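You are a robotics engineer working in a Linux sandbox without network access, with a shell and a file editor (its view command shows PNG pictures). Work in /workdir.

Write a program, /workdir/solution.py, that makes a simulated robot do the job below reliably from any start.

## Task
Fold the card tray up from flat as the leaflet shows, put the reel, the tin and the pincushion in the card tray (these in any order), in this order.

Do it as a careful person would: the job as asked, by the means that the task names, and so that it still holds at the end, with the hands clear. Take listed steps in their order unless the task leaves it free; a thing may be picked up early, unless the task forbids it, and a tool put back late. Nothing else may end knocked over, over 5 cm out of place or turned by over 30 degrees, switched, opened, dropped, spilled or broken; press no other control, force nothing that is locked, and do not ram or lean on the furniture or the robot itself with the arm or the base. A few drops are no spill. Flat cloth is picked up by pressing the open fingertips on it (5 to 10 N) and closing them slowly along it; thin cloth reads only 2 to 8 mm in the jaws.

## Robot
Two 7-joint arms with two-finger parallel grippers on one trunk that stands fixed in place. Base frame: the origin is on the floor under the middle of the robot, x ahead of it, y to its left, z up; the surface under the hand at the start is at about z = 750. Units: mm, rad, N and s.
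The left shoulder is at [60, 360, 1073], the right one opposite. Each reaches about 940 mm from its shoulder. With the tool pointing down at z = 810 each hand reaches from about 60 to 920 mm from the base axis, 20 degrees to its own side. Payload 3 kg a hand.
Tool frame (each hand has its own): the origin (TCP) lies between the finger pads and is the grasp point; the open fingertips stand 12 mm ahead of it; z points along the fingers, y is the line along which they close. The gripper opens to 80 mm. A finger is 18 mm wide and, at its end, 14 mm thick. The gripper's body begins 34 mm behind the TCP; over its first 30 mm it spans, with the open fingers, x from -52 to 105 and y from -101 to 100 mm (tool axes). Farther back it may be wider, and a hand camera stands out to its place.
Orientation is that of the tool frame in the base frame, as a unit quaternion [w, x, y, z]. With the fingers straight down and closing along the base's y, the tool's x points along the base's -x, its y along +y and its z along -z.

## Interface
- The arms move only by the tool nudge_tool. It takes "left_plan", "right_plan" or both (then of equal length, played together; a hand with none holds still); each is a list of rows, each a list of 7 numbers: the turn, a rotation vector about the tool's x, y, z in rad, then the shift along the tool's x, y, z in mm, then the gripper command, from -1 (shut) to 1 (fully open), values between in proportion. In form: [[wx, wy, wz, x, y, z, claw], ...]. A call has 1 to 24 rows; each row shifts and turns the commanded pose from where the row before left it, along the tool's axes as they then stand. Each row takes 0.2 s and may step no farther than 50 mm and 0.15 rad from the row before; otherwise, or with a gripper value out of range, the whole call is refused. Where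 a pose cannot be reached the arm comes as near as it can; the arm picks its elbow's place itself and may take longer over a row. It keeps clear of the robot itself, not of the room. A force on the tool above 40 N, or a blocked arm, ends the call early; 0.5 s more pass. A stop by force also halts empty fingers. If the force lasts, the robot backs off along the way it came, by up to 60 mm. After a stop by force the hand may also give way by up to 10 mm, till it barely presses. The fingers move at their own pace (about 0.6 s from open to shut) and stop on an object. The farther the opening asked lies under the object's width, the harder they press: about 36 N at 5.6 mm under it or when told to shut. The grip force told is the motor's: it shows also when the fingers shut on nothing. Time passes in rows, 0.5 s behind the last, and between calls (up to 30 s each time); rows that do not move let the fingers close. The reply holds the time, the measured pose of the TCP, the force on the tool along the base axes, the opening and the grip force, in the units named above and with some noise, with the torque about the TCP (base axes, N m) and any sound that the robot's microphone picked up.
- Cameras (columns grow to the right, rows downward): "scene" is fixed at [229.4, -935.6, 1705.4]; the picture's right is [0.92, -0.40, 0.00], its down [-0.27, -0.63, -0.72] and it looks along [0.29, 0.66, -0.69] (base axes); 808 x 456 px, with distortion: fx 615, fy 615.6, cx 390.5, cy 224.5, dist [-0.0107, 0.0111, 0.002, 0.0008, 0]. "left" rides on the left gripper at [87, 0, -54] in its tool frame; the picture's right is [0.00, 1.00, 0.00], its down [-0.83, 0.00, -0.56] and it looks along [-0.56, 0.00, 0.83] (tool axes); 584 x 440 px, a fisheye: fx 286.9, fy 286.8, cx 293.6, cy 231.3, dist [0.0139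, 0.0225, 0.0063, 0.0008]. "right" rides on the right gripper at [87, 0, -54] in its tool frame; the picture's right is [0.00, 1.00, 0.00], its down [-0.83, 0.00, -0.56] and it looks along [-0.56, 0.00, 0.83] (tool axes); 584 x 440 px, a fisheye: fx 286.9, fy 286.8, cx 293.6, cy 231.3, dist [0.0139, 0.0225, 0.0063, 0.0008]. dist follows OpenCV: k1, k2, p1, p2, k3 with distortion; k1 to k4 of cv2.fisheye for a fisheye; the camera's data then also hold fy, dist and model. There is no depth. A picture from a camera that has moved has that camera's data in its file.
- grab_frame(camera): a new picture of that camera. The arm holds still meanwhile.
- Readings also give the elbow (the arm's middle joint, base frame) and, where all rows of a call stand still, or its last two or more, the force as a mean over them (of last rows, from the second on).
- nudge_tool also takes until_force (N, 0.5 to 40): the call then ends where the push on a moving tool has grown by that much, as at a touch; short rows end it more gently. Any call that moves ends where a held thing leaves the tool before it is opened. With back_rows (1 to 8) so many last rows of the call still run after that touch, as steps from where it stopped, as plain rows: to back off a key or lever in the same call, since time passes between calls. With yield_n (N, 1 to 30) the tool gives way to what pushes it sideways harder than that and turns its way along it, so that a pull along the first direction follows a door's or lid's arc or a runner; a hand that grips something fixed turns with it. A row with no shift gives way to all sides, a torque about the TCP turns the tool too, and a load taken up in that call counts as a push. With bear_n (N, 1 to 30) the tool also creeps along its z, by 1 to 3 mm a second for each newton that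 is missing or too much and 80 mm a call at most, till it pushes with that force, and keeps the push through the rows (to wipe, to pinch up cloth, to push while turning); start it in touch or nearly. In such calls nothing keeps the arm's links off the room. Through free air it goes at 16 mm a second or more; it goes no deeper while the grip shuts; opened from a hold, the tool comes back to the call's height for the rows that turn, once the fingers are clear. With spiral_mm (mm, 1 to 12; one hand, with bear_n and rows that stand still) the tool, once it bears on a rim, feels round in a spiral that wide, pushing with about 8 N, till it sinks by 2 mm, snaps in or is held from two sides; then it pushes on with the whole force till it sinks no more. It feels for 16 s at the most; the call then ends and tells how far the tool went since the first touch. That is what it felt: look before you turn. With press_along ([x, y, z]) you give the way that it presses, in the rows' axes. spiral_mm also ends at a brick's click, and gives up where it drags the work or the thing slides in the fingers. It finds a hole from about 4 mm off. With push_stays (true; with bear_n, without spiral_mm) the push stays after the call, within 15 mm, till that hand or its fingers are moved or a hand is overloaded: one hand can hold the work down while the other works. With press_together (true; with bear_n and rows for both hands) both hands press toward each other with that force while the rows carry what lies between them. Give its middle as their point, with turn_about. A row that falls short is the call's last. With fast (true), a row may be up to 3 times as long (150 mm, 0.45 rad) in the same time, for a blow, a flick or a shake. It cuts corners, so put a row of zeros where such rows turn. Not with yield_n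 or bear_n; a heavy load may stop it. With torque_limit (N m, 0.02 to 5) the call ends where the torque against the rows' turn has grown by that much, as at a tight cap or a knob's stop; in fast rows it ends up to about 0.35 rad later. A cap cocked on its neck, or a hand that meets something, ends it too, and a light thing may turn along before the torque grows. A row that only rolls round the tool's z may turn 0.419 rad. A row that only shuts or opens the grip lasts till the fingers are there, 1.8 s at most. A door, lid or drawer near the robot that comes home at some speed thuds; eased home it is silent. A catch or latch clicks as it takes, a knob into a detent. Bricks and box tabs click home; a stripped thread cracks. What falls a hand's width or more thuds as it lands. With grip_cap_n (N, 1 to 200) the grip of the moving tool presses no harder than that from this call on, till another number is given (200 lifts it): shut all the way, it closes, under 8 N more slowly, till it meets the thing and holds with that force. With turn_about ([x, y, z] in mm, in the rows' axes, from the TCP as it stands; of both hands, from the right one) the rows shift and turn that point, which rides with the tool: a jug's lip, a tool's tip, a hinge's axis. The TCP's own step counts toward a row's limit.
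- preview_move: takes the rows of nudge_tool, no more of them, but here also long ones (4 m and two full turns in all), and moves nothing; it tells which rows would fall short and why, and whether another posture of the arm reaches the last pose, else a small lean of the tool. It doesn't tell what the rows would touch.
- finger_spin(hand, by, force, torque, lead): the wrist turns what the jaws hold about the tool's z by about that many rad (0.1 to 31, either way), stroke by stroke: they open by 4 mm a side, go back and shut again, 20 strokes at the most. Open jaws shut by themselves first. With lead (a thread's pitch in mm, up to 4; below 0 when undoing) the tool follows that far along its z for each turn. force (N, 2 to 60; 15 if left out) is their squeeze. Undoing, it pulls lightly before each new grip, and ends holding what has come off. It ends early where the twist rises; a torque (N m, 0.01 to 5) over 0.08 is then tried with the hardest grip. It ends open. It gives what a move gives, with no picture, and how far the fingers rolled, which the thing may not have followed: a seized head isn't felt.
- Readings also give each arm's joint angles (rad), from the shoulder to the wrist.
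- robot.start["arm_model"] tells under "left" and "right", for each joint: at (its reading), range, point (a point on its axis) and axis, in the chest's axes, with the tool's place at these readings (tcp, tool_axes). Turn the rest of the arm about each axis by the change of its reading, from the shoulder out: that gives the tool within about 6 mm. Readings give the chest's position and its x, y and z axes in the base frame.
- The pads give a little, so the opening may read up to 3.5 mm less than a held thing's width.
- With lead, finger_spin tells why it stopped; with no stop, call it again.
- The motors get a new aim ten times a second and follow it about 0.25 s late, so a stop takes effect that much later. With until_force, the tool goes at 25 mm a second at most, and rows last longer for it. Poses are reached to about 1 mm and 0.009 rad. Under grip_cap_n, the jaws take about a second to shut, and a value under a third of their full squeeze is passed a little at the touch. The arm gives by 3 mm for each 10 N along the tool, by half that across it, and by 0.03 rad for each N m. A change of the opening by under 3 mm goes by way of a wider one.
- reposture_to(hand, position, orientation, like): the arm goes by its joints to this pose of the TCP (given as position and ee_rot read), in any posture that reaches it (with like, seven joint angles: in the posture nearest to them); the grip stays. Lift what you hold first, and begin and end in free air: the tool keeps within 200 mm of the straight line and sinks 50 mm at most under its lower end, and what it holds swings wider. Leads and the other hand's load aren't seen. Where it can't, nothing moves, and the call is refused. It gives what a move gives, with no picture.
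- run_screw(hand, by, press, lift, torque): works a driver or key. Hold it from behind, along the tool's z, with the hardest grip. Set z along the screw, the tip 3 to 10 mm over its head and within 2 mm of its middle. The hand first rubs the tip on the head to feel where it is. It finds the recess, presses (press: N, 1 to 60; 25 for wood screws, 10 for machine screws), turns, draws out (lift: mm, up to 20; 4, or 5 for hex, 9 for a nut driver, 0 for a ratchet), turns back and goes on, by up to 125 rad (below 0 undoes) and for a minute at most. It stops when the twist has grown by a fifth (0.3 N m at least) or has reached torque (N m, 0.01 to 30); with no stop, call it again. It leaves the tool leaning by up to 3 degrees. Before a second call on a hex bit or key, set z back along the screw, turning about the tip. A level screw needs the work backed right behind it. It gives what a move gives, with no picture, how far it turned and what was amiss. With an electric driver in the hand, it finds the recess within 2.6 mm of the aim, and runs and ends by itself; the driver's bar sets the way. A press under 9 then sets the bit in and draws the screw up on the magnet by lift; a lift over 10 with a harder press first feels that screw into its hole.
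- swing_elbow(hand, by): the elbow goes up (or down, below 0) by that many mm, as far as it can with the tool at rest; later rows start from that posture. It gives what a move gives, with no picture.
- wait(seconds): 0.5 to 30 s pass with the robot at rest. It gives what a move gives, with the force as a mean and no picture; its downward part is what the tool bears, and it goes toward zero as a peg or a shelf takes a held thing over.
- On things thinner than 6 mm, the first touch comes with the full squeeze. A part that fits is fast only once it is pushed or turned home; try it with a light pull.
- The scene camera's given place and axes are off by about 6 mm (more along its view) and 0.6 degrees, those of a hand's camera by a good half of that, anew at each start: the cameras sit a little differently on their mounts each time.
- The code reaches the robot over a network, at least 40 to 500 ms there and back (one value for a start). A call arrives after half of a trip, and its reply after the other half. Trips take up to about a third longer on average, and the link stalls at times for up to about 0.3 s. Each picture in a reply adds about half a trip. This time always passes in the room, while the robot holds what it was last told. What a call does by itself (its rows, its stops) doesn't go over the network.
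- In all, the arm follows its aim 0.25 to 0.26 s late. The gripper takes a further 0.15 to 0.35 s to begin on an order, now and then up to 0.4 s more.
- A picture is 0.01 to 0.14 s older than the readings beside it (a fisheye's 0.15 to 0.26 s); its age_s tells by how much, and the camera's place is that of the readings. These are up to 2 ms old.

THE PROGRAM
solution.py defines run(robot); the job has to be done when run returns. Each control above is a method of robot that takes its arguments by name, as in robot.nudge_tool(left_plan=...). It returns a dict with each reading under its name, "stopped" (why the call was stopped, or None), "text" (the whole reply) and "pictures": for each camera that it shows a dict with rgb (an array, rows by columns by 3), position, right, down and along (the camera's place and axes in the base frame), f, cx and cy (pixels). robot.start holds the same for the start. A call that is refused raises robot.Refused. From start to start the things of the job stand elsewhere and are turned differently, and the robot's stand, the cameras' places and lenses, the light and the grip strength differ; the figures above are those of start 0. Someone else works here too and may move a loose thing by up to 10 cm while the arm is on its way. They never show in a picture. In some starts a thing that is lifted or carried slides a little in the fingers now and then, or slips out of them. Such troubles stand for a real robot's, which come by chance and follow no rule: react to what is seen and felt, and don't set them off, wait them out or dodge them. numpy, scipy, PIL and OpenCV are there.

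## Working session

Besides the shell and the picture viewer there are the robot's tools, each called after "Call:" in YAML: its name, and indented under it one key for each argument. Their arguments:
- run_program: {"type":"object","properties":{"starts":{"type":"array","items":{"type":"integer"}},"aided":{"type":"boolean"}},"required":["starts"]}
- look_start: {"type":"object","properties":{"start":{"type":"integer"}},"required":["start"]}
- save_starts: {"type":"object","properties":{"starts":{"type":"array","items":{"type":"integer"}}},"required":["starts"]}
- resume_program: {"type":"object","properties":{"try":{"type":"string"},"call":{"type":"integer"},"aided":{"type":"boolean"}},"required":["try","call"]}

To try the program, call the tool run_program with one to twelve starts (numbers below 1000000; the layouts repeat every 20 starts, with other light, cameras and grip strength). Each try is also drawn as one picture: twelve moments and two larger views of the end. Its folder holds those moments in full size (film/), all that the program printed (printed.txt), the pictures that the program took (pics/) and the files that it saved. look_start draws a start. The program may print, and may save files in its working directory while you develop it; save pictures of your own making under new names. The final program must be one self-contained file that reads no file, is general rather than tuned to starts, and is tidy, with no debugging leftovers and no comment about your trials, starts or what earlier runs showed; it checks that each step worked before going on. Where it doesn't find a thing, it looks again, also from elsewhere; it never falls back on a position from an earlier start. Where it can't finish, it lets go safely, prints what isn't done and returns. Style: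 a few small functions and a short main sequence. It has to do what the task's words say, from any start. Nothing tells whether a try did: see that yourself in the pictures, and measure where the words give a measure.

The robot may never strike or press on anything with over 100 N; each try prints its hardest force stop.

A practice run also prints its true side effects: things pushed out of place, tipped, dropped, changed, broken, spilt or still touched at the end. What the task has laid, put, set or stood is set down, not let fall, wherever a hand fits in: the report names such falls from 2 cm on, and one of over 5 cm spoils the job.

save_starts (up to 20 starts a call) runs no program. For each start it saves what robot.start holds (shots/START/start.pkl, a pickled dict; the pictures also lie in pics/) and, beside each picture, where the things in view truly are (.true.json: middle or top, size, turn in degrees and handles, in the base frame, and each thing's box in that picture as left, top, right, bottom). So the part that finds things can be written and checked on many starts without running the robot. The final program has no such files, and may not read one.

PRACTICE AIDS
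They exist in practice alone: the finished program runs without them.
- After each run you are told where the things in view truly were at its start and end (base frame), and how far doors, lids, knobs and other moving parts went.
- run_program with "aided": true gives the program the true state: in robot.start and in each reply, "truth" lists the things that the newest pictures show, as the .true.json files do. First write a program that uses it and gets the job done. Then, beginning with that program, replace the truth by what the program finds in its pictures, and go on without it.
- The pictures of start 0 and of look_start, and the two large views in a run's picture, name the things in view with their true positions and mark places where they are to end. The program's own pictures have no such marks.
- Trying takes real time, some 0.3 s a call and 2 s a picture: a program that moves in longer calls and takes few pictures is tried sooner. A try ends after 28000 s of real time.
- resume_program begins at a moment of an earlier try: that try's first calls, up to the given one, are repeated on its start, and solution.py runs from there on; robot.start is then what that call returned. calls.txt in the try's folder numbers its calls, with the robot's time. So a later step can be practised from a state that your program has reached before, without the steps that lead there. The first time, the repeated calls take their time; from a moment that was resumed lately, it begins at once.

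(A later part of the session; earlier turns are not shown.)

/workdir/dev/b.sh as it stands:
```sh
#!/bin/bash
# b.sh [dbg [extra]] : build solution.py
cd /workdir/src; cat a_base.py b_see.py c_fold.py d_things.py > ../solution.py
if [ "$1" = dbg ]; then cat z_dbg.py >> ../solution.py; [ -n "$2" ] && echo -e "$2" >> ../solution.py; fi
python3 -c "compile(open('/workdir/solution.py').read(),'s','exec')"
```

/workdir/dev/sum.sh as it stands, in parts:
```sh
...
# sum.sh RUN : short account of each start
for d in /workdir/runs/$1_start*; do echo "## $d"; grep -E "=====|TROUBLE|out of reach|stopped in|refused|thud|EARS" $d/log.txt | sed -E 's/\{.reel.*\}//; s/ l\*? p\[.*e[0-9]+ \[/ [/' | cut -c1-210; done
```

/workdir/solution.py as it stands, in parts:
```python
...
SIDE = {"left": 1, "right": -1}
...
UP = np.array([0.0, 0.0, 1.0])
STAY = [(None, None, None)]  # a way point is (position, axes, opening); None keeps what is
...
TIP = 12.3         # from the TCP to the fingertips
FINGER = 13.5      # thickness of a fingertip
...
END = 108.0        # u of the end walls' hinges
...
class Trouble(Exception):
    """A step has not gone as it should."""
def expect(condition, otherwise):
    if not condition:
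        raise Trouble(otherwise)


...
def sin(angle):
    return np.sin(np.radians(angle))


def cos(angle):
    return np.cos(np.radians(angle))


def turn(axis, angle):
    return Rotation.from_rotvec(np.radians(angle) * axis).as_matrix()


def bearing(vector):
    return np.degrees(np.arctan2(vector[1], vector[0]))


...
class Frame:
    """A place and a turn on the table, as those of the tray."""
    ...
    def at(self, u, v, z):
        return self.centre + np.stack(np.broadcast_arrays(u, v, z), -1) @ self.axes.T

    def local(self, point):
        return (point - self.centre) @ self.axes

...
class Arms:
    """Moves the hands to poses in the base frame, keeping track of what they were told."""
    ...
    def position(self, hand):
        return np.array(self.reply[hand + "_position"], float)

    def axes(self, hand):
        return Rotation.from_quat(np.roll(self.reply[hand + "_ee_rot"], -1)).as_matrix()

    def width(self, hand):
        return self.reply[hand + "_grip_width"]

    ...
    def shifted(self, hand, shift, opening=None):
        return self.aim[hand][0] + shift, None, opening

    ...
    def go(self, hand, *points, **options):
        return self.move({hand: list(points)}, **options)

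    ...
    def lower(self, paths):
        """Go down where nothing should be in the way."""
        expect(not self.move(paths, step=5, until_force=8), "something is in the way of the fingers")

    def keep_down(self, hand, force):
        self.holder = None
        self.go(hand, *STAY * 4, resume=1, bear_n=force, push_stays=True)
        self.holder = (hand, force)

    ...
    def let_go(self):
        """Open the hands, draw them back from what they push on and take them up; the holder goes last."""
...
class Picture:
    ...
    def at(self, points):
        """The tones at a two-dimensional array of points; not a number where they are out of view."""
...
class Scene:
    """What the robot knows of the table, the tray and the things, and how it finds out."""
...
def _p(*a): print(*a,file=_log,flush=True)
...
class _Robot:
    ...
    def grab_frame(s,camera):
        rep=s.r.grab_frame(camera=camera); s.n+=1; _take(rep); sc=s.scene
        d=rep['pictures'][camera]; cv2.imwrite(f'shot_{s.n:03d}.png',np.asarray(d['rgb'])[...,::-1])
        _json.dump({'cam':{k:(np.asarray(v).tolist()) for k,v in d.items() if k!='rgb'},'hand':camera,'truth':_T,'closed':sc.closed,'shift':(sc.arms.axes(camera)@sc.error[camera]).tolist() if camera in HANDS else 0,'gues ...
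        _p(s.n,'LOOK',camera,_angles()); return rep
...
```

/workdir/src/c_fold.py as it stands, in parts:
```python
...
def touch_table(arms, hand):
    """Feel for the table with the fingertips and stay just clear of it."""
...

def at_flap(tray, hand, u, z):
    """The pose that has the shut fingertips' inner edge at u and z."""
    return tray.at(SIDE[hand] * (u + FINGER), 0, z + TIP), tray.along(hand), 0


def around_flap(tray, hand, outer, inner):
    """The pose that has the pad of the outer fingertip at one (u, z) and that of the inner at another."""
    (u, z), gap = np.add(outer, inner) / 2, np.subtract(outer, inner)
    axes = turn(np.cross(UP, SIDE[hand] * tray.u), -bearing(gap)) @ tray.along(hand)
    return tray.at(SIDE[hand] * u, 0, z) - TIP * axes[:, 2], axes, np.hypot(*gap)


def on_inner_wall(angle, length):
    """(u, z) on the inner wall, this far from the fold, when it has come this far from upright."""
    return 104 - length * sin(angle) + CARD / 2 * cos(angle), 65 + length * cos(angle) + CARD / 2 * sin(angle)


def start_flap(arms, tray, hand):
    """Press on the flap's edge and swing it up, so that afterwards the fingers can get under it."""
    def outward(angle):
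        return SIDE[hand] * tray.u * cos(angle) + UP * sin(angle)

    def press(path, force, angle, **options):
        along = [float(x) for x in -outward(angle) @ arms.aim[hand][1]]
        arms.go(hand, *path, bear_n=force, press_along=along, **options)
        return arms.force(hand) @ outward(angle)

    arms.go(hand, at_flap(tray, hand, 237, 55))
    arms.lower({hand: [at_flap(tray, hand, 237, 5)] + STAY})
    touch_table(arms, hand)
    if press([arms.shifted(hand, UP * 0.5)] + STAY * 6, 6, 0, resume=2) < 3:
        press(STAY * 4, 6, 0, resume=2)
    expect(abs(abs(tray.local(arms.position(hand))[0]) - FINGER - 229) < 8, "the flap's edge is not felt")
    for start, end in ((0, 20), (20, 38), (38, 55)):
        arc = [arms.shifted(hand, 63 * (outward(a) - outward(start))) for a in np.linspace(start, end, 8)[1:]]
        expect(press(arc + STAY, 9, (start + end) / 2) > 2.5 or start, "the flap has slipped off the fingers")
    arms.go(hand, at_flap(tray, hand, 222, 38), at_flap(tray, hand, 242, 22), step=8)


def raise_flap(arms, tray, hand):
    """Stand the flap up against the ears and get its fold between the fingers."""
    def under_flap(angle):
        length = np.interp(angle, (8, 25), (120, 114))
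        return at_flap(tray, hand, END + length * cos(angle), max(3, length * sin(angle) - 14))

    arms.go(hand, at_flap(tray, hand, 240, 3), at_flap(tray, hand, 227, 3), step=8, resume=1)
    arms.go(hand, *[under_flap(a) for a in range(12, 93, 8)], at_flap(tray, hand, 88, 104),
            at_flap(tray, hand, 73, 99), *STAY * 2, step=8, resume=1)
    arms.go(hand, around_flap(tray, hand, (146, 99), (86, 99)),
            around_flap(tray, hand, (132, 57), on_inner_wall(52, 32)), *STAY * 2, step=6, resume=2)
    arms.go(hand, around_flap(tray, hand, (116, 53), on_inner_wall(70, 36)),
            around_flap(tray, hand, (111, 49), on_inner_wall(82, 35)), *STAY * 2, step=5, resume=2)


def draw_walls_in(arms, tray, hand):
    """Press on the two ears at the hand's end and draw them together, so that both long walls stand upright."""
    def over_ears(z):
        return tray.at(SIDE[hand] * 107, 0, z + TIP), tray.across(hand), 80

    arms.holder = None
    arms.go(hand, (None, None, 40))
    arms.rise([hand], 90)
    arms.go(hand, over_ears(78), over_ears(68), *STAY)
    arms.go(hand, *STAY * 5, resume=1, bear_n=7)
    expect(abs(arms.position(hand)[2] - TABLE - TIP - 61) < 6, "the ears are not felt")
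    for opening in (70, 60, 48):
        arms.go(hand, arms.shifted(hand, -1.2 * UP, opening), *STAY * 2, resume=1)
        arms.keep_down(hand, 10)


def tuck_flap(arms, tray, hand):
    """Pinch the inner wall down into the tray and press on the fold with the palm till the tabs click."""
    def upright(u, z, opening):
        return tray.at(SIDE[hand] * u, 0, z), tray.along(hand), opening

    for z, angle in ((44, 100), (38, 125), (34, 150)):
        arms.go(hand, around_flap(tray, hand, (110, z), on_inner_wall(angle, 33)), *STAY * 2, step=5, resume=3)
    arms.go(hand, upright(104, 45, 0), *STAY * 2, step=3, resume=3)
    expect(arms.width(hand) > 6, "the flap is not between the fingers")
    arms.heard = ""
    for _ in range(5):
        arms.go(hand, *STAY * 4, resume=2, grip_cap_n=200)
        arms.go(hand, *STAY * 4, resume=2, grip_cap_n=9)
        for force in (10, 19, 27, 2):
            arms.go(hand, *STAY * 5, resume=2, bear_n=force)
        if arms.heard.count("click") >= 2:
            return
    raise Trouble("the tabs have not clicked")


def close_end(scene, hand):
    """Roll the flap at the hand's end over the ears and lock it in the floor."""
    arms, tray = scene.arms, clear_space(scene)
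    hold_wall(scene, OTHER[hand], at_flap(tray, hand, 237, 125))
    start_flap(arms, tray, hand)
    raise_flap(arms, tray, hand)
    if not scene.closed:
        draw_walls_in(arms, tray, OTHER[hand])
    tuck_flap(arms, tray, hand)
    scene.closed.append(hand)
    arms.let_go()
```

Call:
resume_program:
  try: "050_start19"
  call: 243
  aided: true

```text
start 19: the program ran to its end; ended at 472 s after 19 calls; force stops 0; side effects: kit tray left front ear is still touched; kit tray left back ear is still touched; kit tray right side is still touched; kit tray right inner is still touched; kit tray right roll is still touched; picture: runs/056_start19/film.png
truly, at the start (base frame, mm): card tray middle [469.0, 57.0, 751.0], turned -71.0 degrees; reel middle [433.0, -280.0, 774.0], turned 157.0 degrees; card tray inside top [473.0, 59.0, 753.0], turned -71.0 degrees; tin middle [354.0, -244.0, 764.0], turned -71.0 degrees; pincushion middle [462.0, 339.0, 767.0], turned 63.0 degrees; card tray left back ear middle [513.0, 216.0, 751.0], turned to 0.0 degrees (shut 90.0, open 0.0); card tray back wall middle [559.0, 89.0, 751.0], turned to 0.0 degrees (shut 90.0, open 0.0); card tray left outer wall middle [423.0, 187.0, 751.0], turned to 0.0 degrees (shut 90.0, open 0.0); card tray left wall top middle [413.0, 218.0, 751.0], turned to 0.0 degrees (shut 90.0, open 0.0); card tray left inner wall middle [402.0, 248.0, 751.0], turned to 0.0 degrees (shut 90.0, open 0.0); card tray right inner wall middle [535.0, -133.0, 751.0], turned to 0.0 degrees (shut 90.0, open 0.0); leaflet middle [748.0, 42.0, 883.0], turned -92.0 degrees; card tray right wall top middle [525.0, -103.0, 751.0], turned to 0.0 degrees (shut 90.0, open 0.0); card tray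 left front ear middle [335.0, 154.0, 751.0], turned to 0.0 degrees (shut 90.0, open 0.0); card tray right outer wall middle [514.0, -72.0, 751.0], turned to 0.0 degrees (shut 90.0, open 0.0); card tray front wall middle [378.0, 26.0, 751.0], turned to 0.0 degrees (shut 90.0, open 0.0)
truly, at the end (base frame, mm): card tray middle [411.0, -63.0, 751.0], turned -51.0 degrees; card tray inside top [414.0, -61.0, 753.0], turned -51.0 degrees; pincushion middle [481.0, 362.0, 767.0], turned 63.0 degrees; card tray right outer wall middle [479.0, -147.0, 781.0], turned to 90.4 degrees (shut 90.0, open 0.0); card tray right inner wall middle [475.0, -142.0, 784.0], turned to 118.6 degrees (shut 90.0, open 0.0); card tray right wall top middle [477.0, -144.0, 811.0], turned to 61.0 degrees (shut 90.0, open 0.0); card tray right back ear middle [507.0, -120.0, 781.0], turned to 90.0 degrees (shut 90.0, open 0.0); card tray right front ear middle [447.0, -169.0, 781.0], turned to 90.0 degrees (shut 90.0, open 0.0); card tray left front ear middle [314.0, -5.0, 781.0], turned to 87.3 degrees (shut 90.0, open 0.0); card tray left back ear middle [371.0, 48.0, 781.0], turned to 77.3 degrees (shut 90.0, open 0.0); card tray left outer wall middle [324.0, 44.0, 752.0], turned to 0.2 degrees (shut 90.0, open 0.0); card tray left wall top middle [304.0, 69.0, 752.0], turned to -0.0 degrees (shut 90.0, open 0.0); card tray left inner wall middle [284.0, 94.0, 752.0], turned to -0.0 degrees (shut 90.0, open 0.0); card tray back wall middle [464.0, -20.0, 781.0], turned to 86.7 degrees (shut 90.0, open 0.0); card tray front wall middle [358.0, -106.0, 781.0], turned to 86.8 degrees (shut 90.0, open 0.0); leaflet middle [748.0, 42.0, 883.0], turned -92.0 degrees
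truly, parts that move: card tray left back ear turns from 90 (shut) to 0 (open) degrees: 0 at the start, 0 to 77.3 on the way, 77.3 at the end; card tray back wall turns from 90 (shut) to 0 (open) degrees: 0 at the start, 0 to 86.7 on the way, 86.7 at the end; card tray left outer wall turns from 90 (shut) to 0 (open) degrees: 0 at the start, 0 to 0.2 on the way, 0.2 at the end; card tray left wall top turns from 90 (shut) to 0 (open) degrees: 0 at the start, 0 to 0 on the way, -0 at the end; card tray left inner wall turns from 90 (shut) to 0 (open) degrees: 0 at the start, 0 to 0 on the way, -0 at the end; card tray right inner wall turns from 90 (shut) to 0 (open) degrees: 0 at the start, 0 to 120.7 on the way, 118.6 at the end; card tray right wall top turns from 90 (shut) to 0 (open) degrees: 0 at the start, 0 to 61.1 on the way, 61 at the end; card tray left front ear turns from 90 (shut) to 0 (open) degrees: 0 at the start, 0 to 87.3 on the way, 87.3 at the end
```

```bash
cd /workdir; cat > dev/l.sh <<'E'
#!/bin/bash
# l.sh [dir] : compact log of the newest (or given) run
d=${1:-$(ls -d /workdir/runs/* | tail -1)}
grep -v SHOWS $d/log.txt | sed -E "s/<module><_run_code//; s/<<module>//; s/<close_end//; s/'//g; s/ +/ /g; s/\[ /[/g; s/ LBE=[0-9]+ LFE=[0-9]+//" | cut -c1-${W:-190}
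E
chmod +x dev/l.sh; dev/l.sh
```

```text
1 keep_down {bear_n: 10, push_stays: True} l* p[108.1 1.4 68.9] F[1.8 0.5 10.1] w47.6 g0 | r p[-106.7 1.3 44.7] F[-5.4 7. 20.3] w8.8 g18 
2 {bear_n: 2} l p[108. 1.3 68.8] F[2.6 1.6 10.3] w47.6 g0 | r* p[-106.5 1.3 44.7] F[-6.5 -0. 0.7] w8.8 g19 
3 {grip_cap_n: 200} l p[108.1 1.2 68.9] F[2.6 1.1 10.8] w47.5 g0 | r* p[-103.9 1.4 44.3] F[-1.4 -0.6 2. ] w15.5 g2 
4 l p[108. 1.1 68.9] F[2. 2.1 10.4] w47.5 g0 | r* p[-103. 0.3 33.3] F[-6.8 0. 4.8] w16.1 g5 
5 LOOK scene BW=86 FW=86 RBE=90 RFE=90 RIW=120 ROW=90 RWT=48
6 {bear_n: 20} l p[108. 1.1 68.9] F[1.9 1.2 10.1] w47.6 g0 | r* p[-102.7 -0.1 30.2] F[-6.4 6.2 20. ] w16.6 g6 
7 LOOK scene BW=86 FW=86 RBE=89 RFE=89 RIW=115 ROW=90 RWT=54
8 l p[107.9 1.1 68.9] F[2.3 0.2 10.4] w48.0 g0 | r* p[-103.9 -0.6 30. ] F[-7.7 6.2 16.6] w8.6 g38 
9 LOOK scene BW=86 FW=86 RBE=90 RFE=90 RIW=120 ROW=90 RWT=59
10 {bear_n: 20} l p[107.9 1.1 68.8] F[0.6 0.8 9.4] w48.0 g0 | r* p[-103.8 -0.8 29.9] F[-7.9 6.9 23.2] w8.6 g38 
11 LOOK scene BW=86 FW=86 RBE=90 RFE=90 RIW=119 ROW=90 RWT=59
12 {bear_n: 30} l p[107.9 1. 68.8] F[1. 0.3 9.7] w47.8 g0 | r* p[-103.7 -1. 29.8] F[-6.1 5.2 30.6] w8.6 g38 
13 LOOK scene BW=86 FW=86 RBE=90 RFE=90 RIW=119 ROW=90 RWT=60
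14 {bear_n: 30} l p[107.9 1. 68.8] F[1.6 0.7 10.3] w47.8 g0 | r* p[-103.7 -1.1 29.7] F[-6.3 8.5 27.4] w8.6 g39 
15 LOOK scene BW=86 FW=86 RBE=90 RFE=90 RIW=118 ROW=90 RWT=60
16 {bear_n: 30} l p[108. 1.1 68.8] F[1.8 -0.5 10.1] w47.8 g0 | r* p[-103.7 -1.4 29.5] F[-5.5 6.9 28.3] w8.6 g38 
17 LOOK scene BW=86 FW=86 RBE=90 RFE=90 RIW=118 ROW=90 RWT=61
18 {bear_n: 2} l p[108.1 1. 68.8] F[2.6 0.2 10.8] w47.8 g0 | r* p[-103.1 -0.4 29.6] F[-6.9 0.3 1.7] w8.6 g38 
19 LOOK scene BW=86 FW=86 RBE=90 RFE=90 RIW=118 ROW=90 RWT=61
```

```bash
cd /workdir; cat > dev/x6.py <<'E'

def peek(robot): robot.grab_frame(camera='scene')
def _run0(robot):
    scene=Scene(Arms(robot)); arms=scene.arms; tray=scene.tray=Frame((412.3,-64.5),129.2); hand='right'
    arms.aim['right']=(arms.position(hand)-0.3*arms.force(hand)[2]*UP,arms.axes(hand),0)
    arms.keep_down('left',10)
    arms.go(hand, *STAY * 4, bear_n=2)
    arms.go(hand,(None,None,15), *STAY * 2,grip_cap_n=200)
    arms.go(hand,(tray.at(-106,0,32),None,None), *STAY * 2,step=4,resume=2); peek(robot)
    arms.go(hand,(None,None,0), *STAY * 2,resume=2,grip_cap_n=6); peek(robot)
    for force,lean in ((20,0),(30,0),(30,25),(30,25)):
        along=[float(x) for x in (-UP*cos(lean)-SIDE[hand]*tray.u*sin(lean))@arms.aim[hand][1]]
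        arms.go(hand, *STAY * 5, resume=2, bear_n=force,press_along=along); peek(robot)
    for k in range(3):
        arms.go(hand,arms.shifted(hand,-0.8*UP),*STAY*3,resume=1); peek(robot)
E
dev/b.sh dbg; cat dev/x6.py >> solution.py
```

```text
(no output)
```

Call:
resume_program:
  try: "050_start19"
  call: 243
  aided: true

```text
start 19: the program ran to its end; ended at 476 s after 23 calls; force stops 1, the hardest at 41 N; side effects: kit tray left front ear is still touched; kit tray left back ear is still touched; kit tray right side is still touched; kit tray right roll is still touched; picture: runs/057_start19/film.png
truly, at the start (base frame, mm): card tray middle [469.0, 57.0, 751.0], turned -71.0 degrees; reel middle [433.0, -280.0, 774.0], turned 157.0 degrees; card tray inside top [473.0, 59.0, 753.0], turned -71.0 degrees; tin middle [354.0, -244.0, 764.0], turned -71.0 degrees; pincushion middle [462.0, 339.0, 767.0], turned 63.0 degrees; card tray left back ear middle [513.0, 216.0, 751.0], turned to 0.0 degrees (shut 90.0, open 0.0); card tray back wall middle [559.0, 89.0, 751.0], turned to 0.0 degrees (shut 90.0, open 0.0); card tray left outer wall middle [423.0, 187.0, 751.0], turned to 0.0 degrees (shut 90.0, open 0.0); card tray left wall top middle [413.0, 218.0, 751.0], turned to 0.0 degrees (shut 90.0, open 0.0); card tray left inner wall middle [402.0, 248.0, 751.0], turned to 0.0 degrees (shut 90.0, open 0.0); card tray right inner wall middle [535.0, -133.0, 751.0], turned to 0.0 degrees (shut 90.0, open 0.0); leaflet middle [748.0, 42.0, 883.0], turned -92.0 degrees; card tray right wall top middle [525.0, -103.0, 751.0], turned to 0.0 degrees (shut 90.0, open 0.0); card tray left front ear middle [335.0, 154.0,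 751.0], turned to 0.0 degrees (shut 90.0, open 0.0); card tray right outer wall middle [514.0, -72.0, 751.0], turned to 0.0 degrees (shut 90.0, open 0.0); card tray front wall middle [378.0, 26.0, 751.0], turned to 0.0 degrees (shut 90.0, open 0.0)
truly, at the end (base frame, mm): card tray middle [412.0, -64.0, 751.0], turned -51.0 degrees; card tray inside top [415.0, -62.0, 753.0], turned -51.0 degrees; pincushion middle [481.0, 362.0, 767.0], turned 63.0 degrees; card tray right inner wall middle [476.0, -143.0, 781.0], turned to 91.8 degrees (shut 90.0, open 0.0); card tray right outer wall middle [481.0, -149.0, 781.0], turned to 89.5 degrees (shut 90.0, open 0.0); card tray right wall top middle [479.0, -146.0, 810.0], turned to 88.6 degrees (shut 90.0, open 0.0); card tray right back ear middle [508.0, -122.0, 781.0], turned to 89.5 degrees (shut 90.0, open 0.0); card tray right front ear middle [448.0, -170.0, 781.0], turned to 89.5 degrees (shut 90.0, open 0.0); card tray left front ear middle [314.0, -6.0, 781.0], turned to 86.2 degrees (shut 90.0, open 0.0); card tray left back ear middle [372.0, 47.0, 781.0], turned to 76.9 degrees (shut 90.0, open 0.0); card tray left outer wall middle [325.0, 42.0, 752.0], turned to 0.4 degrees (shut 90.0, open 0.0); card tray left wall top middle [305.0, 67.0, 752.0], turned to -0.0 degrees (shut 90.0, open 0.0); card tray left inner wall middle [284.0, 92.0, 752.0], turned to -0.0 degrees (shut 90.0, open 0.0); card tray back wall middle [465.0, -21.0, 781.0], turned to 86.6 degrees (shut 90.0, open 0.0); card tray front wall middle [359.0, -108.0, 781.0], turned to 86.1 degrees (shut 90.0, open 0.0); leaflet middle [748.0, 42.0, 883.0], turned -92.0 degrees
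truly, parts that move: card tray left back ear turns from 90 (shut) to 0 (open) degrees: 0 at the start, 0 to 76.9 on the way, 76.9 at the end; card tray back wall turns from 90 (shut) to 0 (open) degrees: 0 at the start, 0 to 87.2 on the way, 86.6 at the end; card tray left outer wall turns from 90 (shut) to 0 (open) degrees: 0 at the start, 0 to 0.4 on the way, 0.4 at the end; card tray left wall top turns from 90 (shut) to 0 (open) degrees: 0 at the start, 0 to 0 on the way, -0 at the end; card tray left inner wall turns from 90 (shut) to 0 (open) degrees: 0 at the start, 0 to 0 on the way, -0 at the end; card tray right inner wall turns from 90 (shut) to 0 (open) degrees: 0 at the start, 0 to 123 on the way, 91.8 at the end; card tray right wall top turns from 90 (shut) to 0 (open) degrees: 0 at the start, 0 to 88.6 on the way, 88.6 at the end; card tray left front ear turns from 90 (shut) to 0 (open) degrees: 0 at the start, 0 to 86.2 on the way, 86.2 at the end
```

```bash
cd /workdir; dev/l.sh
```

```text
1 keep_down {bear_n: 10, push_stays: True} l* p[108.1 1.4 68.9] F[1.8 0.5 10.1] w47.6 g0 | r p[-106.7 1.3 44.7] F[-5.4 7. 20.3] w8.8 g18 
2 {bear_n: 2} l p[108. 1.3 68.8] F[2.6 1.6 10.3] w47.6 g0 | r* p[-106.5 1.3 44.7] F[-6.5 -0. 0.7] w8.8 g19 
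3 {grip_cap_n: 200} l p[108.1 1.2 68.9] F[2.6 1.1 10.8] w47.5 g0 | r* p[-103.9 1.4 44.3] F[-1.4 -0.6 2. ] w15.5 g2 
4 l p[107.9 1.2 68.9] F[1.8 2.1 10.4] w47.5 g0 | r* p[-103.3 0.2 32.4] F[-4.2 -0.1 3.4] w15.7 g3 
5 LOOK scene BW=86 FW=86 RBE=90 RFE=90 RIW=121 ROW=90 RWT=48
6 {grip_cap_n: 6} l p[108. 1.3 68.7] F[1.9 -0.1 10.2] w48.2 g0 | r* p[-103.6 0.1 31.9] F[-5.2 1.1 4.2] w12.1 g7 
7 LOOK scene BW=87 FW=86 RBE=90 RFE=90 RIW=122 ROW=90 RWT=52
8 {bear_n: 20} l p[108.1 1.4 68.7] F[1.3 -1.3 9.3] w48.0 g0 | r* p[-103.7 -0.9 29.8] F[-5.3 5. 19.6] w11.7 g6 
9 LOOK scene BW=87 FW=86 RBE=89 RFE=89 RIW=118 ROW=90 RWT=58
10 {bear_n: 30} l p[108.1 1.4 68.6] F[0.9 -0.8 9.4] w48.0 g0 | r* p[-104.1 -1. 28.7] F[-5. 7.7 29.2] w12.4 g8 
11 LOOK scene BW=87 FW=86 RBE=89 RFE=89 RIW=106 ROW=89 RWT=70
12 {bear_n: 30} l p[108.1 1.4 68.6] F[1.5 -1.3 8.8] w48.0 g0 | r* p[-104.1 -1. 28.7] F[-4.1 9.3 31.3] w12.1 g8 
13 LOOK scene BW=87 FW=86 RBE=89 RFE=89 RIW=106 ROW=89 RWT=70
14 {bear_n: 30} l p[108.1 1.4 68.6] F[0.8 -1.1 8.8] w48.0 g0 | r* p[-104.1 -1. 28.7] F[-4. 8. 31.3] w12.1 g8 
15 LOOK scene BW=87 FW=86 RBE=89 RFE=89 RIW=106 ROW=89 RWT=70
16 l p[108.1 1.4 68.6] F[0.3 -1.1 10.2] w48.0 g0 | r* p[-104.2 -1.1 28.7] F[-1.2 5.9 30.3] w12.1 g8 
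17 LOOK scene BW=87 FW=86 RBE=89 RFE=89 RIW=106 ROW=89 RWT=70
18 l p[108.2 1.5 68.6] F[0.5 -2.7 9.2] w48.0 g0 | r* p[-104.2 -1.1 28.7] F[-4.3 9. 33.8] w12.1 g7 
19 LOOK scene BW=87 FW=86 RBE=89 RFE=89 RIW=106 ROW=89 RWT=70
20 l p[107.5 0.8 69.4] F[0.5 -1.4 2.9] w48.7 g0 | r* p[-104.6 -1.2 29. ] F[-3.1 -0.5 2.8] w10.7 g6 [stopped in row 3 (right hand): the force on the tool passed its limit at 41 N (the reading
21 keep_down {bear_n: 10, push_stays: True} l* p[107.1 1. 69.2] F[0.8 -1.4 8.1] w47.9 g0 | r p[-104.7 -1.1 29. ] F[-2.6 0.7 4.7] w9.5 g3 
22 l p[106.9 1.3 69.1] F[1.1 -1.4 10.3] w48.2 g0 | r* p[-104.6 -1.5 26.7] F[-0.4 7.9 31.1] w10.4 g6 [heard: click, click]
23 LOOK scene BW=86 FW=86 RBE=89 RFE=89 RIW=92 ROW=89 RWT=88
```

```bash
cd /workdir; python3 - <<'E'
import re
p='src/c_fold.py'; s=open(p).read()
a=s.index('def start_flap'); b=s.index('def draw_walls_in')
s=s[:a]+'''def start_flap(arms, tray, hand):
    """Press on the flap's edge and swing it up, so that afterwards the fingers can get under it."""
    def outward(angle):
        return SIDE[hand] * tray.u * cos(angle) + UP * sin(angle)

    def press(path, force, angle):
        along = [float(x) for x in -outward(angle) @ arms.aim[hand][1]]
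        arms.go(hand, *path, resume=2, bear_n=force, press_along=along)
        return arms.force(hand) @ outward(angle)

    arms.go(hand, at_flap(tray, hand, 237, 55))
    arms.lower({hand: [at_flap(tray, hand, 237, 5)] + STAY})
    touch_table(arms, hand)
    if press([arms.shifted(hand, UP * 0.5)] + STAY * 6, 6, 0) < 3:
        press(STAY * 4, 6, 0)
    if abs(tray.local(arms.position(hand))[0]) - FINGER > 221:  # else the flap is up already
        for start, end in ((0, 20), (20, 40), (40, 60)):
            arc = [arms.shifted(hand, 63 * (outward(a) - outward(start))) for a in np.linspace(start, end, 8)[1:]]
            press(arc + STAY, 9, (start + end) / 2)
        arms.go(hand, at_flap(tray, hand, 222, 38), at_flap(tray, hand, 242, 22), step=8)


def raise_flap(arms, tray, hand):
    """Stand the flap up against the ears and get its fold between the fingers."""
    def under_flap(angle):
        radius = np.interp(angle, (2, 12, 45, 75, 111), (121, 111, 88, 85, 92))
        return at_flap(tray, hand, END + radius * cos(angle), radius * sin(angle))

    arms.go(hand, at_flap(tray, hand, 240, 4), under_flap(2), step=8, resume=1)
    arms.go(hand, *[under_flap(a) for a in (7, *range(12, 112, 9))], *STAY * 2, step=8, resume=1)
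    arms.go(hand, around_flap(tray, hand, (165, 86), (88, 86)), around_flap(tray, hand, (157, 40), (88, 79)),
            *STAY * 2, step=8, resume=2)
    arms.go(hand, around_flap(tray, hand, (138, 45), (81, 78)), around_flap(tray, hand, (118, 50), on_inner_wall(70, 36)),
            around_flap(tray, hand, (111, 49), on_inner_wall(82, 35)), *STAY * 4, step=5, resume=2)
    expect(np.linalg.norm(arms.force(hand)) > 1.2, "the flap has not come up")


'''+s[b:]
a=s.index('    arms.go(hand, upright(104, 45, 0)'); b=s.index('def close_end')
s=s[:a]+'''    arms.go(hand, upright(104.5, 45, 0), *STAY * 2, step=3, resume=3)
    expect(arms.width(hand) > 6, "the flap is not between the fingers")
    arms.heard = ""
    for _ in range(6):
        arms.go(hand, (None, None, arms.width(hand) + 4), *STAY, resume=2)
        arms.go(hand, (None, None, 0), *STAY * 4, resume=2, grip_cap_n=6)  # a light pinch lets the inner wall slide
        for force in (15, 30, 2, 30, 2):
            arms.go(hand, *STAY * 5, resume=2, bear_n=force)
            if force == 2 and arms.heard.count("click") >= 2:
                return
        arms.go(hand, *STAY * 5, resume=2, grip_cap_n=200)
    raise Trouble("the tabs have not clicked")


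'''+s[b:]
open(p,'w').write(s)
E
cat > dev/x7.py <<'E'

def peek(robot): robot.grab_frame(camera='scene')
_go=Arms.go
def go(s,hand,*pts,**k):
    if len(pts)>10 and 'bear_n' not in k:
        for i in range(0,len(pts)-2,2):
            _go(s,hand,*pts[i:i+2],*STAY*2,**k); peek(s.robot)
        return False
    r=_go(s,hand,*pts,**k)
    if k.get('bear_n') in (None,30): peek(s.robot)
    return r
Arms.go=go
def _run0(robot):
    scene=Scene(Arms(robot)); arms=scene.arms; tray=scene.tray=Frame((412.6,63.6),56.6); hand='right'
    arms.aim['right']=(arms.aim['right'][0],tray.along(hand),0); arms.holder=('left',14)
    raise_flap(arms,tray,hand); _p(arms.reply.keys(), arms.reply['text'])
    tuck_flap(arms,tray,hand)
    arms.let_go(); peek(robot)
E
dev/b.sh dbg; cat dev/x7.py >> solution.py
```

```text
(no output)
```

Call:
resume_program:
  try: "050_start12"
  call: 293
  aided: true

```text
start 12: the program crashed; ended at 514 s after 20 calls; force stops 0; side effects: kit tray front is still touched; picture: runs/058_start12/film.png
truly, at the start (base frame, mm): card tray middle [468.0, -33.0, 751.0], turned -118.0 degrees; reel middle [388.0, -329.0, 774.0], turned 157.0 degrees; card tray inside top [472.0, -34.0, 753.0], turned -118.0 degrees; tin middle [591.0, -314.0, 764.0], turned -74.0 degrees; pincushion middle [503.0, 308.0, 767.0], turned 132.0 degrees; leaflet middle [755.0, 85.0, 883.0], turned -90.0 degrees; card tray left wall top middle [548.0, 118.0, 751.0], turned to 0.0 degrees (shut 90.0, open 0.0); card tray left outer wall middle [533.0, 89.0, 751.0], turned to 0.0 degrees (shut 90.0, open 0.0); card tray left inner wall middle [563.0, 146.0, 751.0], turned to 0.0 degrees (shut 90.0, open 0.0); card tray left back ear middle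 [615.0, 42.0, 751.0], turned to 0.0 degrees (shut 90.0, open 0.0); card tray left front ear middle [448.0, 131.0, 751.0], turned to 0.0 degrees (shut 90.0, open 0.0); card tray right back ear middle [489.0, -196.0, 751.0], turned to 0.0 degrees (shut 90.0, open 0.0); card tray back wall middle [553.0, -77.0, 751.0], turned to 0.0 degrees (shut 90.0, open 0.0); card tray front wall middle [384.0, 12.0, 751.0], turned to 0.0 degrees (shut 90.0, open 0.0); card tray right wall top middle [389.0, -183.0, 751.0], turned to 0.0 degrees (shut 90.0, open 0.0); card tray right inner wall middle [374.0, -211.0, 751.0], turned to 0.0 degrees (shut 90.0, open 0.0)
truly, at the end (base frame, mm): card tray middle [413.0, 63.0, 752.0], turned -123.0 degrees; reel middle [480.0, -398.0, 774.0], turned 156.0 degrees; card tray inside top [416.0, 61.0, 753.0], turned -123.0 degrees; tin middle [591.0, -314.0, 764.0], turned -74.0 degrees; card tray right front ear middle [322.0, -8.0, 780.0], turned to 81.4 degrees (shut 90.0, open 0.0); card tray right back ear middle [384.0, -55.0, 782.0], turned to 72.4 degrees (shut 90.0, open 0.0); card tray left inner wall middle [469.0, 148.0, 781.0], turned to 92.5 degrees (shut 90.0, open 0.0); card tray left outer wall middle [473.0, 154.0, 781.0], turned to 89.5 degrees (shut 90.0, open 0.0); card tray left wall top middle [471.0, 151.0, 810.0], turned to 86.8 degrees (shut 90.0, open 0.0); card tray front wall middle [357.0, 100.0, 781.0], turned to 89.6 degrees (shut 90.0, open 0.0); card tray right outer wall middle [337.0, -52.0, 755.0], turned to 6.2 degrees (shut 90.0, open 0.0); card tray right wall top middle [320.0, -78.0, 759.0], turned to 19.6 degrees (shut 90.0, open 0.0); card tray right inner wall middle [307.0, -98.0, 781.0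], turned to 19.0 degrees (shut 90.0, open 0.0); card tray left back ear middle [504.0, 129.0, 782.0], turned to 89.6 degrees (shut 90.0, open 0.0); card tray back wall middle [471.0, 25.0, 781.0], turned to 84.4 degrees (shut 90.0, open 0.0); leaflet middle [755.0, 85.0, 883.0], turned -90.0 degrees
truly, parts that move: card tray left wall top turns from 90 (shut) to 0 (open) degrees: 0 at the start, 0 to 86.8 on the way, 86.8 at the end; card tray left outer wall turns from 90 (shut) to 0 (open) degrees: 0 at the start, 0 to 89.5 on the way, 89.5 at the end; card tray left inner wall turns from 90 (shut) to 0 (open) degrees: 0 at the start, 0 to 92.5 on the way, 92.5 at the end; card tray left back ear turns from 90 (shut) to 0 (open) degrees: 0 at the start, 0 to 89.6 on the way, 89.6 at the end; card tray left front ear turns from 90 (shut) to 0 (open) degrees: 0 at the start, 0 to 89.6 on the way, 89.6 at the end; card tray right back ear turns from 90 (shut) to 0 (open) degrees: 0 at the start, 0 to 72.4 on the way, 72.4 at the end; card tray back wall turns from 90 (shut) to 0 (open) degrees: 0 at the start, 0 to 84.6 on the way, 84.4 at the end; card tray front wall turns from 90 (shut) to 0 (open) degrees: 0 at the start, 0 to 89.9 on the way, 89.6 at the end
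Traceback (most recent call last):
  File "solution.py", line 1168, in run
    def run(robot): _run0(_Robot(robot))
                    ~~~~~^^^^^^^^^^^^^^^
  File "solution.py", line 1184, in _run0
    raise_flap(arms,tray,hand); _p(arms.reply.keys(), arms.reply['text'])
    ~~~~~~~~~~^^^^^^^^^^^^^^^^
  File "solution.py", line 797, in raise_flap
    expect(np.linalg.norm(arms.force(hand)) > 1.2, "the flap has not come up")
    ~~~~~~^^^^^^^^^^^^^^^^^^^^^^^^^^^^^^^^^^^^^^^^^^^^^^^^^^^^^^^^^^^^^^^^^^^^
  File "solution.py", line 44, in expect
    raise Trouble(otherwise)
<run_path>.Trouble: the flap has not come up
```

```bash
cd /workdir; W=400 dev/l.sh | sed -E 's/ l p\[[^|]*\|//; s/ LIW=[0-9]+ LOW=[0-9]+ LWT=[0-9]+//; s/LOOK scene//'
```

```text
1 raise_flap r* p[-241.5 0.8 18.3] F[-1. -0.5 0.5] w0.1 g27 
2  BW=84 FW=89 RBE=71 RFE=79 RIW=16 RWT=8
3 raise_flap r* p[-229.5 -0.2 36.5] F[-1.9 0.5 0.4] w0.1 g27 
4  BW=84 FW=89 RBE=71 RFE=79 RIW=24 RWT=14
5 raise_flap r* p[-206.9 -0.1 63.8] F[-1.2 -0.8 0.7] w0.1 g26 
6  BW=84 FW=89 RBE=71 RFE=79 RIW=35 ROW=10 RWT=22
7 raise_flap r* p[-180.4 -0.5 78.5] F[-1.5 -0.6 1. ] w0.1 g27 
8  BW=84 FW=89 RBE=71 RFE=80 RIW=42 ROW=18 RWT=30
9 raise_flap r* p[-156.8 -0.1 91.6] F[-2. -0.2 -0.3] w0.1 g27 
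10  BW=84 FW=88 RBE=72 RFE=81 RIW=42 ROW=24 RWT=46
11 raise_flap r* p[-130.7 -0.4 99.8] F[0.5 -0.3 0.1] w0.1 g26 
12  BW=84 FW=89 RBE=72 RFE=81 RIW=19 ROW=6 RWT=19
13 raise_flap r* p[-102.4 0.5 102.3] F[-0.2 0.3 0.2] w0.1 g26 
14  BW=84 FW=89 RBE=72 RFE=81 RIW=19 ROW=6 RWT=19
15 raise_flap r* p[-88.1 1. 99.2] F[0.8 -0.3 0.3] w0.1 g26 
16  BW=84 FW=89 RBE=72 RFE=81 RIW=19 ROW=6 RWT=19
17 raise_flap r* p[-128.2 -0.2 70.9] F[1. 0.2 0.2] w77.6 g0 
18  BW=84 FW=89 RBE=72 RFE=81 RIW=19 ROW=6 RWT=19
19 raise_flap r* p[-94.8 -0.3 71.6] F[-0.1 0.5 0.1] w47.5 g0 
20  BW=84 FW=89 RBE=72 RFE=81 RIW=19 ROW=6 RWT=19
 TROUBLE the flap has not come up
```

```bash
cd /workdir; python3 - <<'E'
p='src/c_fold.py'; s=open(p).read()
a=s.index('def at_flap'); b=s.index('def on_inner_wall')
s=s[:a]+'''def at_end(tray, hand, u, z, lean, opening, aside=0.0):
    """The pose that has a point level with the fingertips, `aside` inward of their middle, at u and z."""
    axes = turn(np.cross(UP, SIDE[hand] * tray.u), lean) @ tray.along(hand)
    return tray.at(SIDE[hand] * (u + aside * cos(lean)), 0, z - aside * sin(lean)) - TIP * axes[:, 2], axes, opening


def at_flap(tray, hand, u, z, lean=0):
    """The pose that has the shut fingertips' inner edge at u and z; the top leans outward."""
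    return at_end(tray, hand, u, z, lean, 0, FINGER)


def around_flap(tray, hand, outer, inner):
    """The pose that has the pad of the outer fingertip at one (u, z) and that of the inner at another."""
    gap = np.subtract(outer, inner)
    return at_end(tray, hand, *np.add(outer, inner) / 2, -bearing(gap), np.hypot(*gap))


'''+s[b:]
a=s.index('def raise_flap'); b=s.index('def draw_walls_in')
s=s[:a]+'''def raise_flap(arms, tray, hand):
    """Stand the flap up against the ears and get its fold between the fingers.

    The fingers push close to the fold: higher up, the inner wall would give way instead.
    """
    def push(*places):
        arms.go(hand, *[at_flap(tray, hand, *place) for place in places], *STAY * 2, step=8, resume=2)

    def straddle(*places):
        arms.go(hand, *[around_flap(tray, hand, *place) for place in places], *STAY * 4, step=6, resume=2)

    push((240, 4), (229, 4), (218, 20), (204, 32, 5), (188, 36, 10), (176, 30, 10), (169, 19, 10))
    push(*[(END + 64 * cos(a), 64 * sin(a), min(20, a / 2)) for a in range(25, 80, 9)], (110, 66, 20), (92, 74, 15))
    straddle(((160, 64), (105, 71)), ((155, 42), (105, 70)))
    straddle(((135, 47), (88, 74)), ((118, 50), on_inner_wall(70, 36)), ((111, 49), on_inner_wall(82, 35)))
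    expect(np.linalg.norm(arms.force(hand)) > 1.2, "the flap has not come up")


'''+s[b:]
s=s.replace('''    def upright(u, z, opening):
        return tray.at(SIDE[hand] * u, 0, z), tray.along(hand), opening

''','').replace("upright(104.5, 45, 0)","at_end(tray, hand, 104.5, 33, 0, 0)")
open(p,'w').write(s)
E
cat > dev/x7.py <<'E'

def peek(robot): robot.grab_frame(camera='scene')
_go=Arms.go
def go(s,hand,*pts,**k):
    real=[p for p in pts if p[0] is not None]
    if len(real)>2 and 'bear_n' not in k:
        for i in range(0,len(real),2):
            _go(s,hand,*real[i:i+2],*STAY*2,**k); peek(s.robot)
        return False
    r=_go(s,hand,*pts,**k)
    if k.get('bear_n') in (None,30): peek(s.robot)
    return r
Arms.go=go
def _run0(robot):
    scene=Scene(Arms(robot)); arms=scene.arms; tray=scene.tray=Frame((412.6,63.6),56.6); hand='right'
    arms.aim['right']=(arms.aim['right'][0],tray.along(hand),0); arms.holder=('left',14)
    with contextlib.suppress(Trouble):
        raise_flap(arms,tray,hand); print(arms.reply.keys(), arms.reply['text'])
        tuck_flap(arms,tray,hand)
    arms.let_go(); peek(robot)
E
dev/b.sh dbg; cat dev/x7.py >> solution.py
```

```text
(no output)
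```

Call:
resume_program:
  try: "050_start12"
  call: 293
  aided: true

```text
start 12: the program ran to its end; ended at 523 s after 29 calls; force stops 0; side effects: none; picture: runs/059_start12/film.png
truly, at the start (base frame, mm): card tray middle [468.0, -33.0, 751.0], turned -118.0 degrees; reel middle [388.0, -329.0, 774.0], turned 157.0 degrees; card tray inside top [472.0, -34.0, 753.0], turned -118.0 degrees; tin middle [591.0, -314.0, 764.0], turned -74.0 degrees; pincushion middle [503.0, 308.0, 767.0], turned 132.0 degrees; leaflet middle [755.0, 85.0, 883.0], turned -90.0 degrees; card tray left wall top middle [548.0, 118.0, 751.0], turned to 0.0 degrees (shut 90.0, open 0.0); card tray left outer wall middle [533.0, 89.0, 751.0], turned to 0.0 degrees (shut 90.0, open 0.0); card tray left inner wall middle [563.0, 146.0, 751.0], turned to 0.0 degrees (shut 90.0, open 0.0); card tray left back ear middle [615.0, 42.0, 751.0], turned to 0.0 degrees (shut 90.0, open 0.0); card tray left front ear middle [448.0, 131.0, 751.0], turned to 0.0 degrees (shut 90.0, open 0.0); card tray right back ear middle [489.0, -196.0, 751.0], turned to 0.0 degrees (shut 90.0, open 0.0); card tray back wall middle [553.0, -77.0, 751.0], turned to 0.0 degrees (shut 90.0, open 0.0); card tray front wall middle [384.0, 12.0, 751.0], turned to 0.0 degrees (shut 90.0, open 0.0); card tray right wall top middle [389.0, -183.0, 751.0], turned to 0.0 degrees (shut 90.0, open 0.0); card tray right inner wall middle [374.0, -211.0, 751.0], turned to 0.0 degrees (shut 90.0, open 0.0)
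truly, at the end (base frame, mm): card tray middle [412.0, 64.0, 751.0], turned -123.0 degrees; reel middle [480.0, -398.0, 774.0], turned 156.0 degrees; card tray inside top [416.0, 61.0, 753.0], turned -123.0 degrees; tin middle [591.0, -314.0, 764.0], turned -74.0 degrees; pincushion middle [463.0, 346.0, 767.0], turned 132.0 degrees; card tray left wall top middle [470.0, 152.0, 810.0], turned to 86.8 degrees (shut 90.0, open 0.0); card tray right back ear middle [384.0, -54.0, 782.0], turned to 72.3 degrees (shut 90.0, open 0.0); card tray right front ear middle [321.0, -7.0, 779.0], turned to 81.6 degrees (shut 90.0, open 0.0); card tray left inner wall middle [468.0, 148.0, 781.0], turned to 92.5 degrees (shut 90.0, open 0.0); card tray right inner wall middle [312.0, -88.0, 787.0], turned to 55.1 degrees (shut 90.0, open 0.0); card tray left outer wall middle [472.0, 154.0, 781.0], turned to 89.5 degrees (shut 90.0, open 0.0); card tray front wall middle [356.0, 100.0, 781.0], turned to 89.6 degrees (shut 90.0, open 0.0); card tray right outer wall middle [337.0, -51.0, 755.0], turned to 6.3 degrees (shut 90.0, open 0.0); card tray right wall top middle [319.0, -78.0, 759.0], turned to 9.5 degrees (shut 90.0, open 0.0); card tray left back ear middle [503.0, 130.0, 782.0], turned to 89.5 degrees (shut 90.0, open 0.0); card tray back wall middle [470.0, 25.0, 781.0], turned to 84.5 degrees (shut 90.0, open 0.0)
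truly, parts that move: card tray left wall top turns from 90 (shut) to 0 (open) degrees: 0 at the start, 0 to 86.8 on the way, 86.8 at the end; card tray left outer wall turns from 90 (shut) to 0 (open) degrees: 0 at the start, 0 to 89.5 on the way, 89.5 at the end; card tray left inner wall turns from 90 (shut) to 0 (open) degrees: 0 at the start, 0 to 92.5 on the way, 92.5 at the end; card tray left back ear turns from 90 (shut) to 0 (open) degrees: 0 at the start, 0 to 89.5 on the way, 89.5 at the end; card tray left front ear turns from 90 (shut) to 0 (open) degrees: 0 at the start, 0 to 89.6 on the way, 89.6 at the end; card tray right back ear turns from 90 (shut) to 0 (open) degrees: 0 at the start, 0 to 72.3 on the way, 72.3 at the end; card tray back wall turns from 90 (shut) to 0 (open) degrees: 0 at the start, 0 to 84.6 on the way, 84.5 at the end; card tray front wall turns from 90 (shut) to 0 (open) degrees: 0 at the start, 0 to 89.9 on the way, 89.6 at the end
```

```bash
cd /workdir; W=400 dev/l.sh | sed -E 's/ l p\[[^|]*\|//; s/ LIW=[0-9]+ LOW=[0-9]+ LWT=[0-9]+//; s/LOOK scene//'
```

```text
1 push<raise_flap r* p[-242.1 0.6 18. ] F[0.6 -0.7 0. ] w0.1 g26 
2  BW=84 FW=89 RBE=71 RFE=79 RIW=16 RWT=8
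3 push<raise_flap r* p[-219.2 -0.1 44.3] F[-2.6 0.2 0.3] w0.1 g26 
4  BW=84 FW=89 RBE=71 RFE=79 RIW=33 RWT=19
5 push<raise_flap r* p[-193.6 -0.3 49. ] F[-9.2 2.5 23.9] w0.1 g26 
6  BW=84 FW=89 RBE=71 RFE=79 RIW=80 RWT=1
7 push<raise_flap r* p[-186. -0.6 29.7] F[-4.2 0.5 4.6] w0.1 g26 
8  BW=84 FW=89 RBE=71 RFE=79 RIW=82 RWT=17
9 push<raise_flap r* p[-178.8 0.5 44. ] F[-4.3 -0.3 0.8] w0.1 g26 
10  BW=84 FW=89 RBE=71 RFE=79 RIW=81 ROW=15 RWT=21
11 push<raise_flap r* p[-165.2 -0. 58. ] F[-3.7 -0.3 0. ] w0.1 g26 
12  BW=84 FW=88 RBE=72 RFE=81 RIW=85 ROW=24 RWT=22
13 push<raise_flap r* p[-146.5 0.9 68.4] F[-2.3 -1.6 0.9] w0.1 g27 
14  BW=84 FW=88 RBE=72 RFE=81 RIW=95 ROW=23 RWT=20
15 push<raise_flap r* p[-126.4 0.2 74.4] F[-1. -0.1 0.5] w0.1 g27 
16  BW=84 FW=89 RBE=72 RFE=81 RIW=102 ROW=16 RWT=18
17 push<raise_flap r* p[-108.5 0.1 83. ] F[0.9 -0.3 0.1] w0.1 g26 
18  BW=84 FW=89 RBE=72 RFE=81 RIW=55 ROW=8 RWT=8
19 straddle<raise_flap r* p[-134.3 0.9 67.3] F[0.2 -1.4 0.2] w57.5 g0 
20  BW=84 FW=89 RBE=72 RFE=81 RIW=51 ROW=6 RWT=8
21 straddle<raise_flap r* p[-99.9 -0.9 75.9] F[-0.2 -0. 0.5] w54.5 g0 
22  BW=84 FW=89 RBE=72 RFE=81 RIW=58 ROW=4 RWT=8
23 straddle<raise_flap r* p[-94.8 -0.3 72.5] F[0.1 1.1 0. ] w49.5 g0 
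24  BW=84 FW=89 RBE=72 RFE=81 RIW=61 ROW=4 RWT=9
 TROUBLE the flap has not come up
25 let_go {grip_cap_n: 200} r* p[-94.6 -0.6 72.2] F[-1.3 -0.5 1. ] w69.2 g0 
26 rise<let_go r* p[-95.1 -2. 140.1] F[1.3 1.6 -0.1] w69.2 g0 
27 let_go {grip_cap_n: 200} l* p[78.6 67.7 28.2] F[0.7 -0.6 0.5] w22.8 g0 | r p[-94.6 -2. 139.9] F[1. -0.1 -0.1] w69.2 g0 
28 rise<let_go l* p[80. 69. 143.6] F[-0.6 -1. -0.3] w22.8 g0 | r p[-94.6 -2.2 139.8] F[0.2 -1.3 -0.3] w69.2 g0 
29  BW=84 FW=89 RBE=72 RFE=81 RIW=55 ROW=6 RWT=9
```

```bash
cd /workdir; for d in runs/046_start9 runs/048_start15 runs/048_start16 runs/050_start1 runs/050_start12 runs/050_start13; do echo "## $d"; n=$(grep -n "===== fold_ears" $d/log.txt | head -1 | cut -d: -f1); tail -n +$n $d/log.txt | grep -E "LOOK|=====" | sed -E "s/\{.reel.*//; s/ (L|R)(IW|OW|WT)=[0-9?-]+//g" | awk '/put_in/{exit} {print}' | tr '\n' ';' | sed 's/=====/\n/g; s/LOOK//g' | cut -c1-150; echo; done
```

```text
## runs/046_start9

 fold_ears ['left'] t 265.0 ;144  left BW=69 FW=76;164  left BW=69 FW=72 LBE=86 LFE=79;
 fold_ears ['right'] t 317.2 ;167  left BW=69 FW=72 LBE=86 LFE=79;187  left BW=65 FW=77 LBE=86 LFE=79 RBE=78 RFE=84;
 close_end ['left'] t 364.5 ;190  left BW=65 FW=77 LBE=86 LFE=79 RBE=78 RFE=84;
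 close_end ['right'] t 448.8 ;239  left BW=85 FW=85 LBE=89 LFE=89 RBE=77 RFE=84;

## runs/048_start15

 fold_ears ['right'] t 262.9 ;152  right BW=75 FW=75 LBE=-1 LFE=-1 RBE=-1 RFE=-1;173  right BW=67 FW=75 LBE=83 LFE=83 RFE=-1;
 fold_ears ['left'] t 315.9 ;176  right BW=67 FW=75 LBE=83 LFE=83 RFE=-1;196  right BW=76 FW=69 LBE=83 LFE=83 RBE=82 RFE=77;
 close_end ['right'] t 365.7 ;199  right BW=76 FW=69 LBE=83 LFE=83 RBE=82 RFE=77;
 close_end ['left'] t 461.7 ;254  right BW=85 FW=84 LBE=89 LFE=89 RBE=82 RFE=76;

## runs/048_start16

 fold_ears ['left'] t 204.2 ;107  left BW=76 FW=75 LFE=-1 RFE=-1;127  left BW=71 FW=75 LFE=-1 RBE=83 RFE=80;
 fold_ears ['right'] t 256.4 ;130  left BW=71 FW=75 LFE=-1 RBE=83 RFE=80;150  left BW=77 FW=71 LBE=83 LFE=78 RBE=83 RFE=80;
 close_end ['left'] t 307.5 ;153  left BW=77 FW=71 LBE=83 LFE=78 RBE=83 RFE=80;
 close_end ['right'] t 388.4 ;196  left BW=84 FW=84 LBE=83 LFE=76 RBE=89 RFE=89;

## runs/050_start1

 fold_ears ['right'] t 304.6 ;151  right BW=77 FW=78;175  right BW=77 FW=70 LFE=-1 RBE=82 RFE=83;
 fold_ears ['left'] t 369.7 ;179  right BW=77 FW=70 LFE=-1 RBE=82 RFE=83;202  right BW=72 FW=78 LBE=79 LFE=84 RBE=82 RFE=83;
 close_end ['right'] t 432.3 ;205  right BW=72 FW=78 LBE=79 LFE=84 RBE=82 RFE=83;
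 close_end ['left'] t 555.0 ;263  right BW=84 FW=85 LBE=74 LFE=81 RBE=89 RFE=89;

## runs/050_start12

 fold_ears ['left'] t 257.7 ;165  left BW=77 FW=77;189  left BW=77 FW=71 LBE=81 LFE=80;
 fold_ears ['right'] t 309.1 ;192  left BW=77 FW=71 LBE=81 LFE=80;216  left BW=72 FW=77 LBE=81 LFE=80 RBE=78 RFE=82;
 close_end ['left'] t 360.9 ;219  left BW=72 FW=77 LBE=81 LFE=80 RBE=78 RFE=82;
 close_end ['right'] t 458.1 ;278  left BW=84 FW=85 LBE=89 LFE=89 RBE=71 RFE=79;311  left BW=84 FW=91 LBE=89 LFE=89 RBE=72 RFE=82;330  left BW=84 FW=9
 set_aside ['pincushion'] t 632.1 ;374  left BW=84? FW=89 LBE=89 LFE=89 RBE=72 RFE=82;377  left BW=84 FW=89 LBE=89 LFE=89 RBE=72 RFE=82?;388  left BW=

## runs/050_start13

 fold_ears ['left'] t 194.3 ;117  left BW=76 FW=77 LFE=-1 RFE=-1;141  left BW=71 FW=77 LFE=-1 RBE=82 RFE=80;
 fold_ears ['right'] t 246.7 ;145  left BW=71 FW=77 LFE=-1 RBE=82 RFE=80;169  left BW=77 FW=72 LBE=81 LFE=77 RBE=82 RFE=80;
 close_end ['left'] t 299.4 ;173  left BW=77 FW=72 LBE=81 LFE=77 RBE=82 RFE=80;
 close_end ['right'] t 395.8 ;232  left BW=84 FW=84 LBE=80 LFE=75 RBE=89 RFE=89;
```

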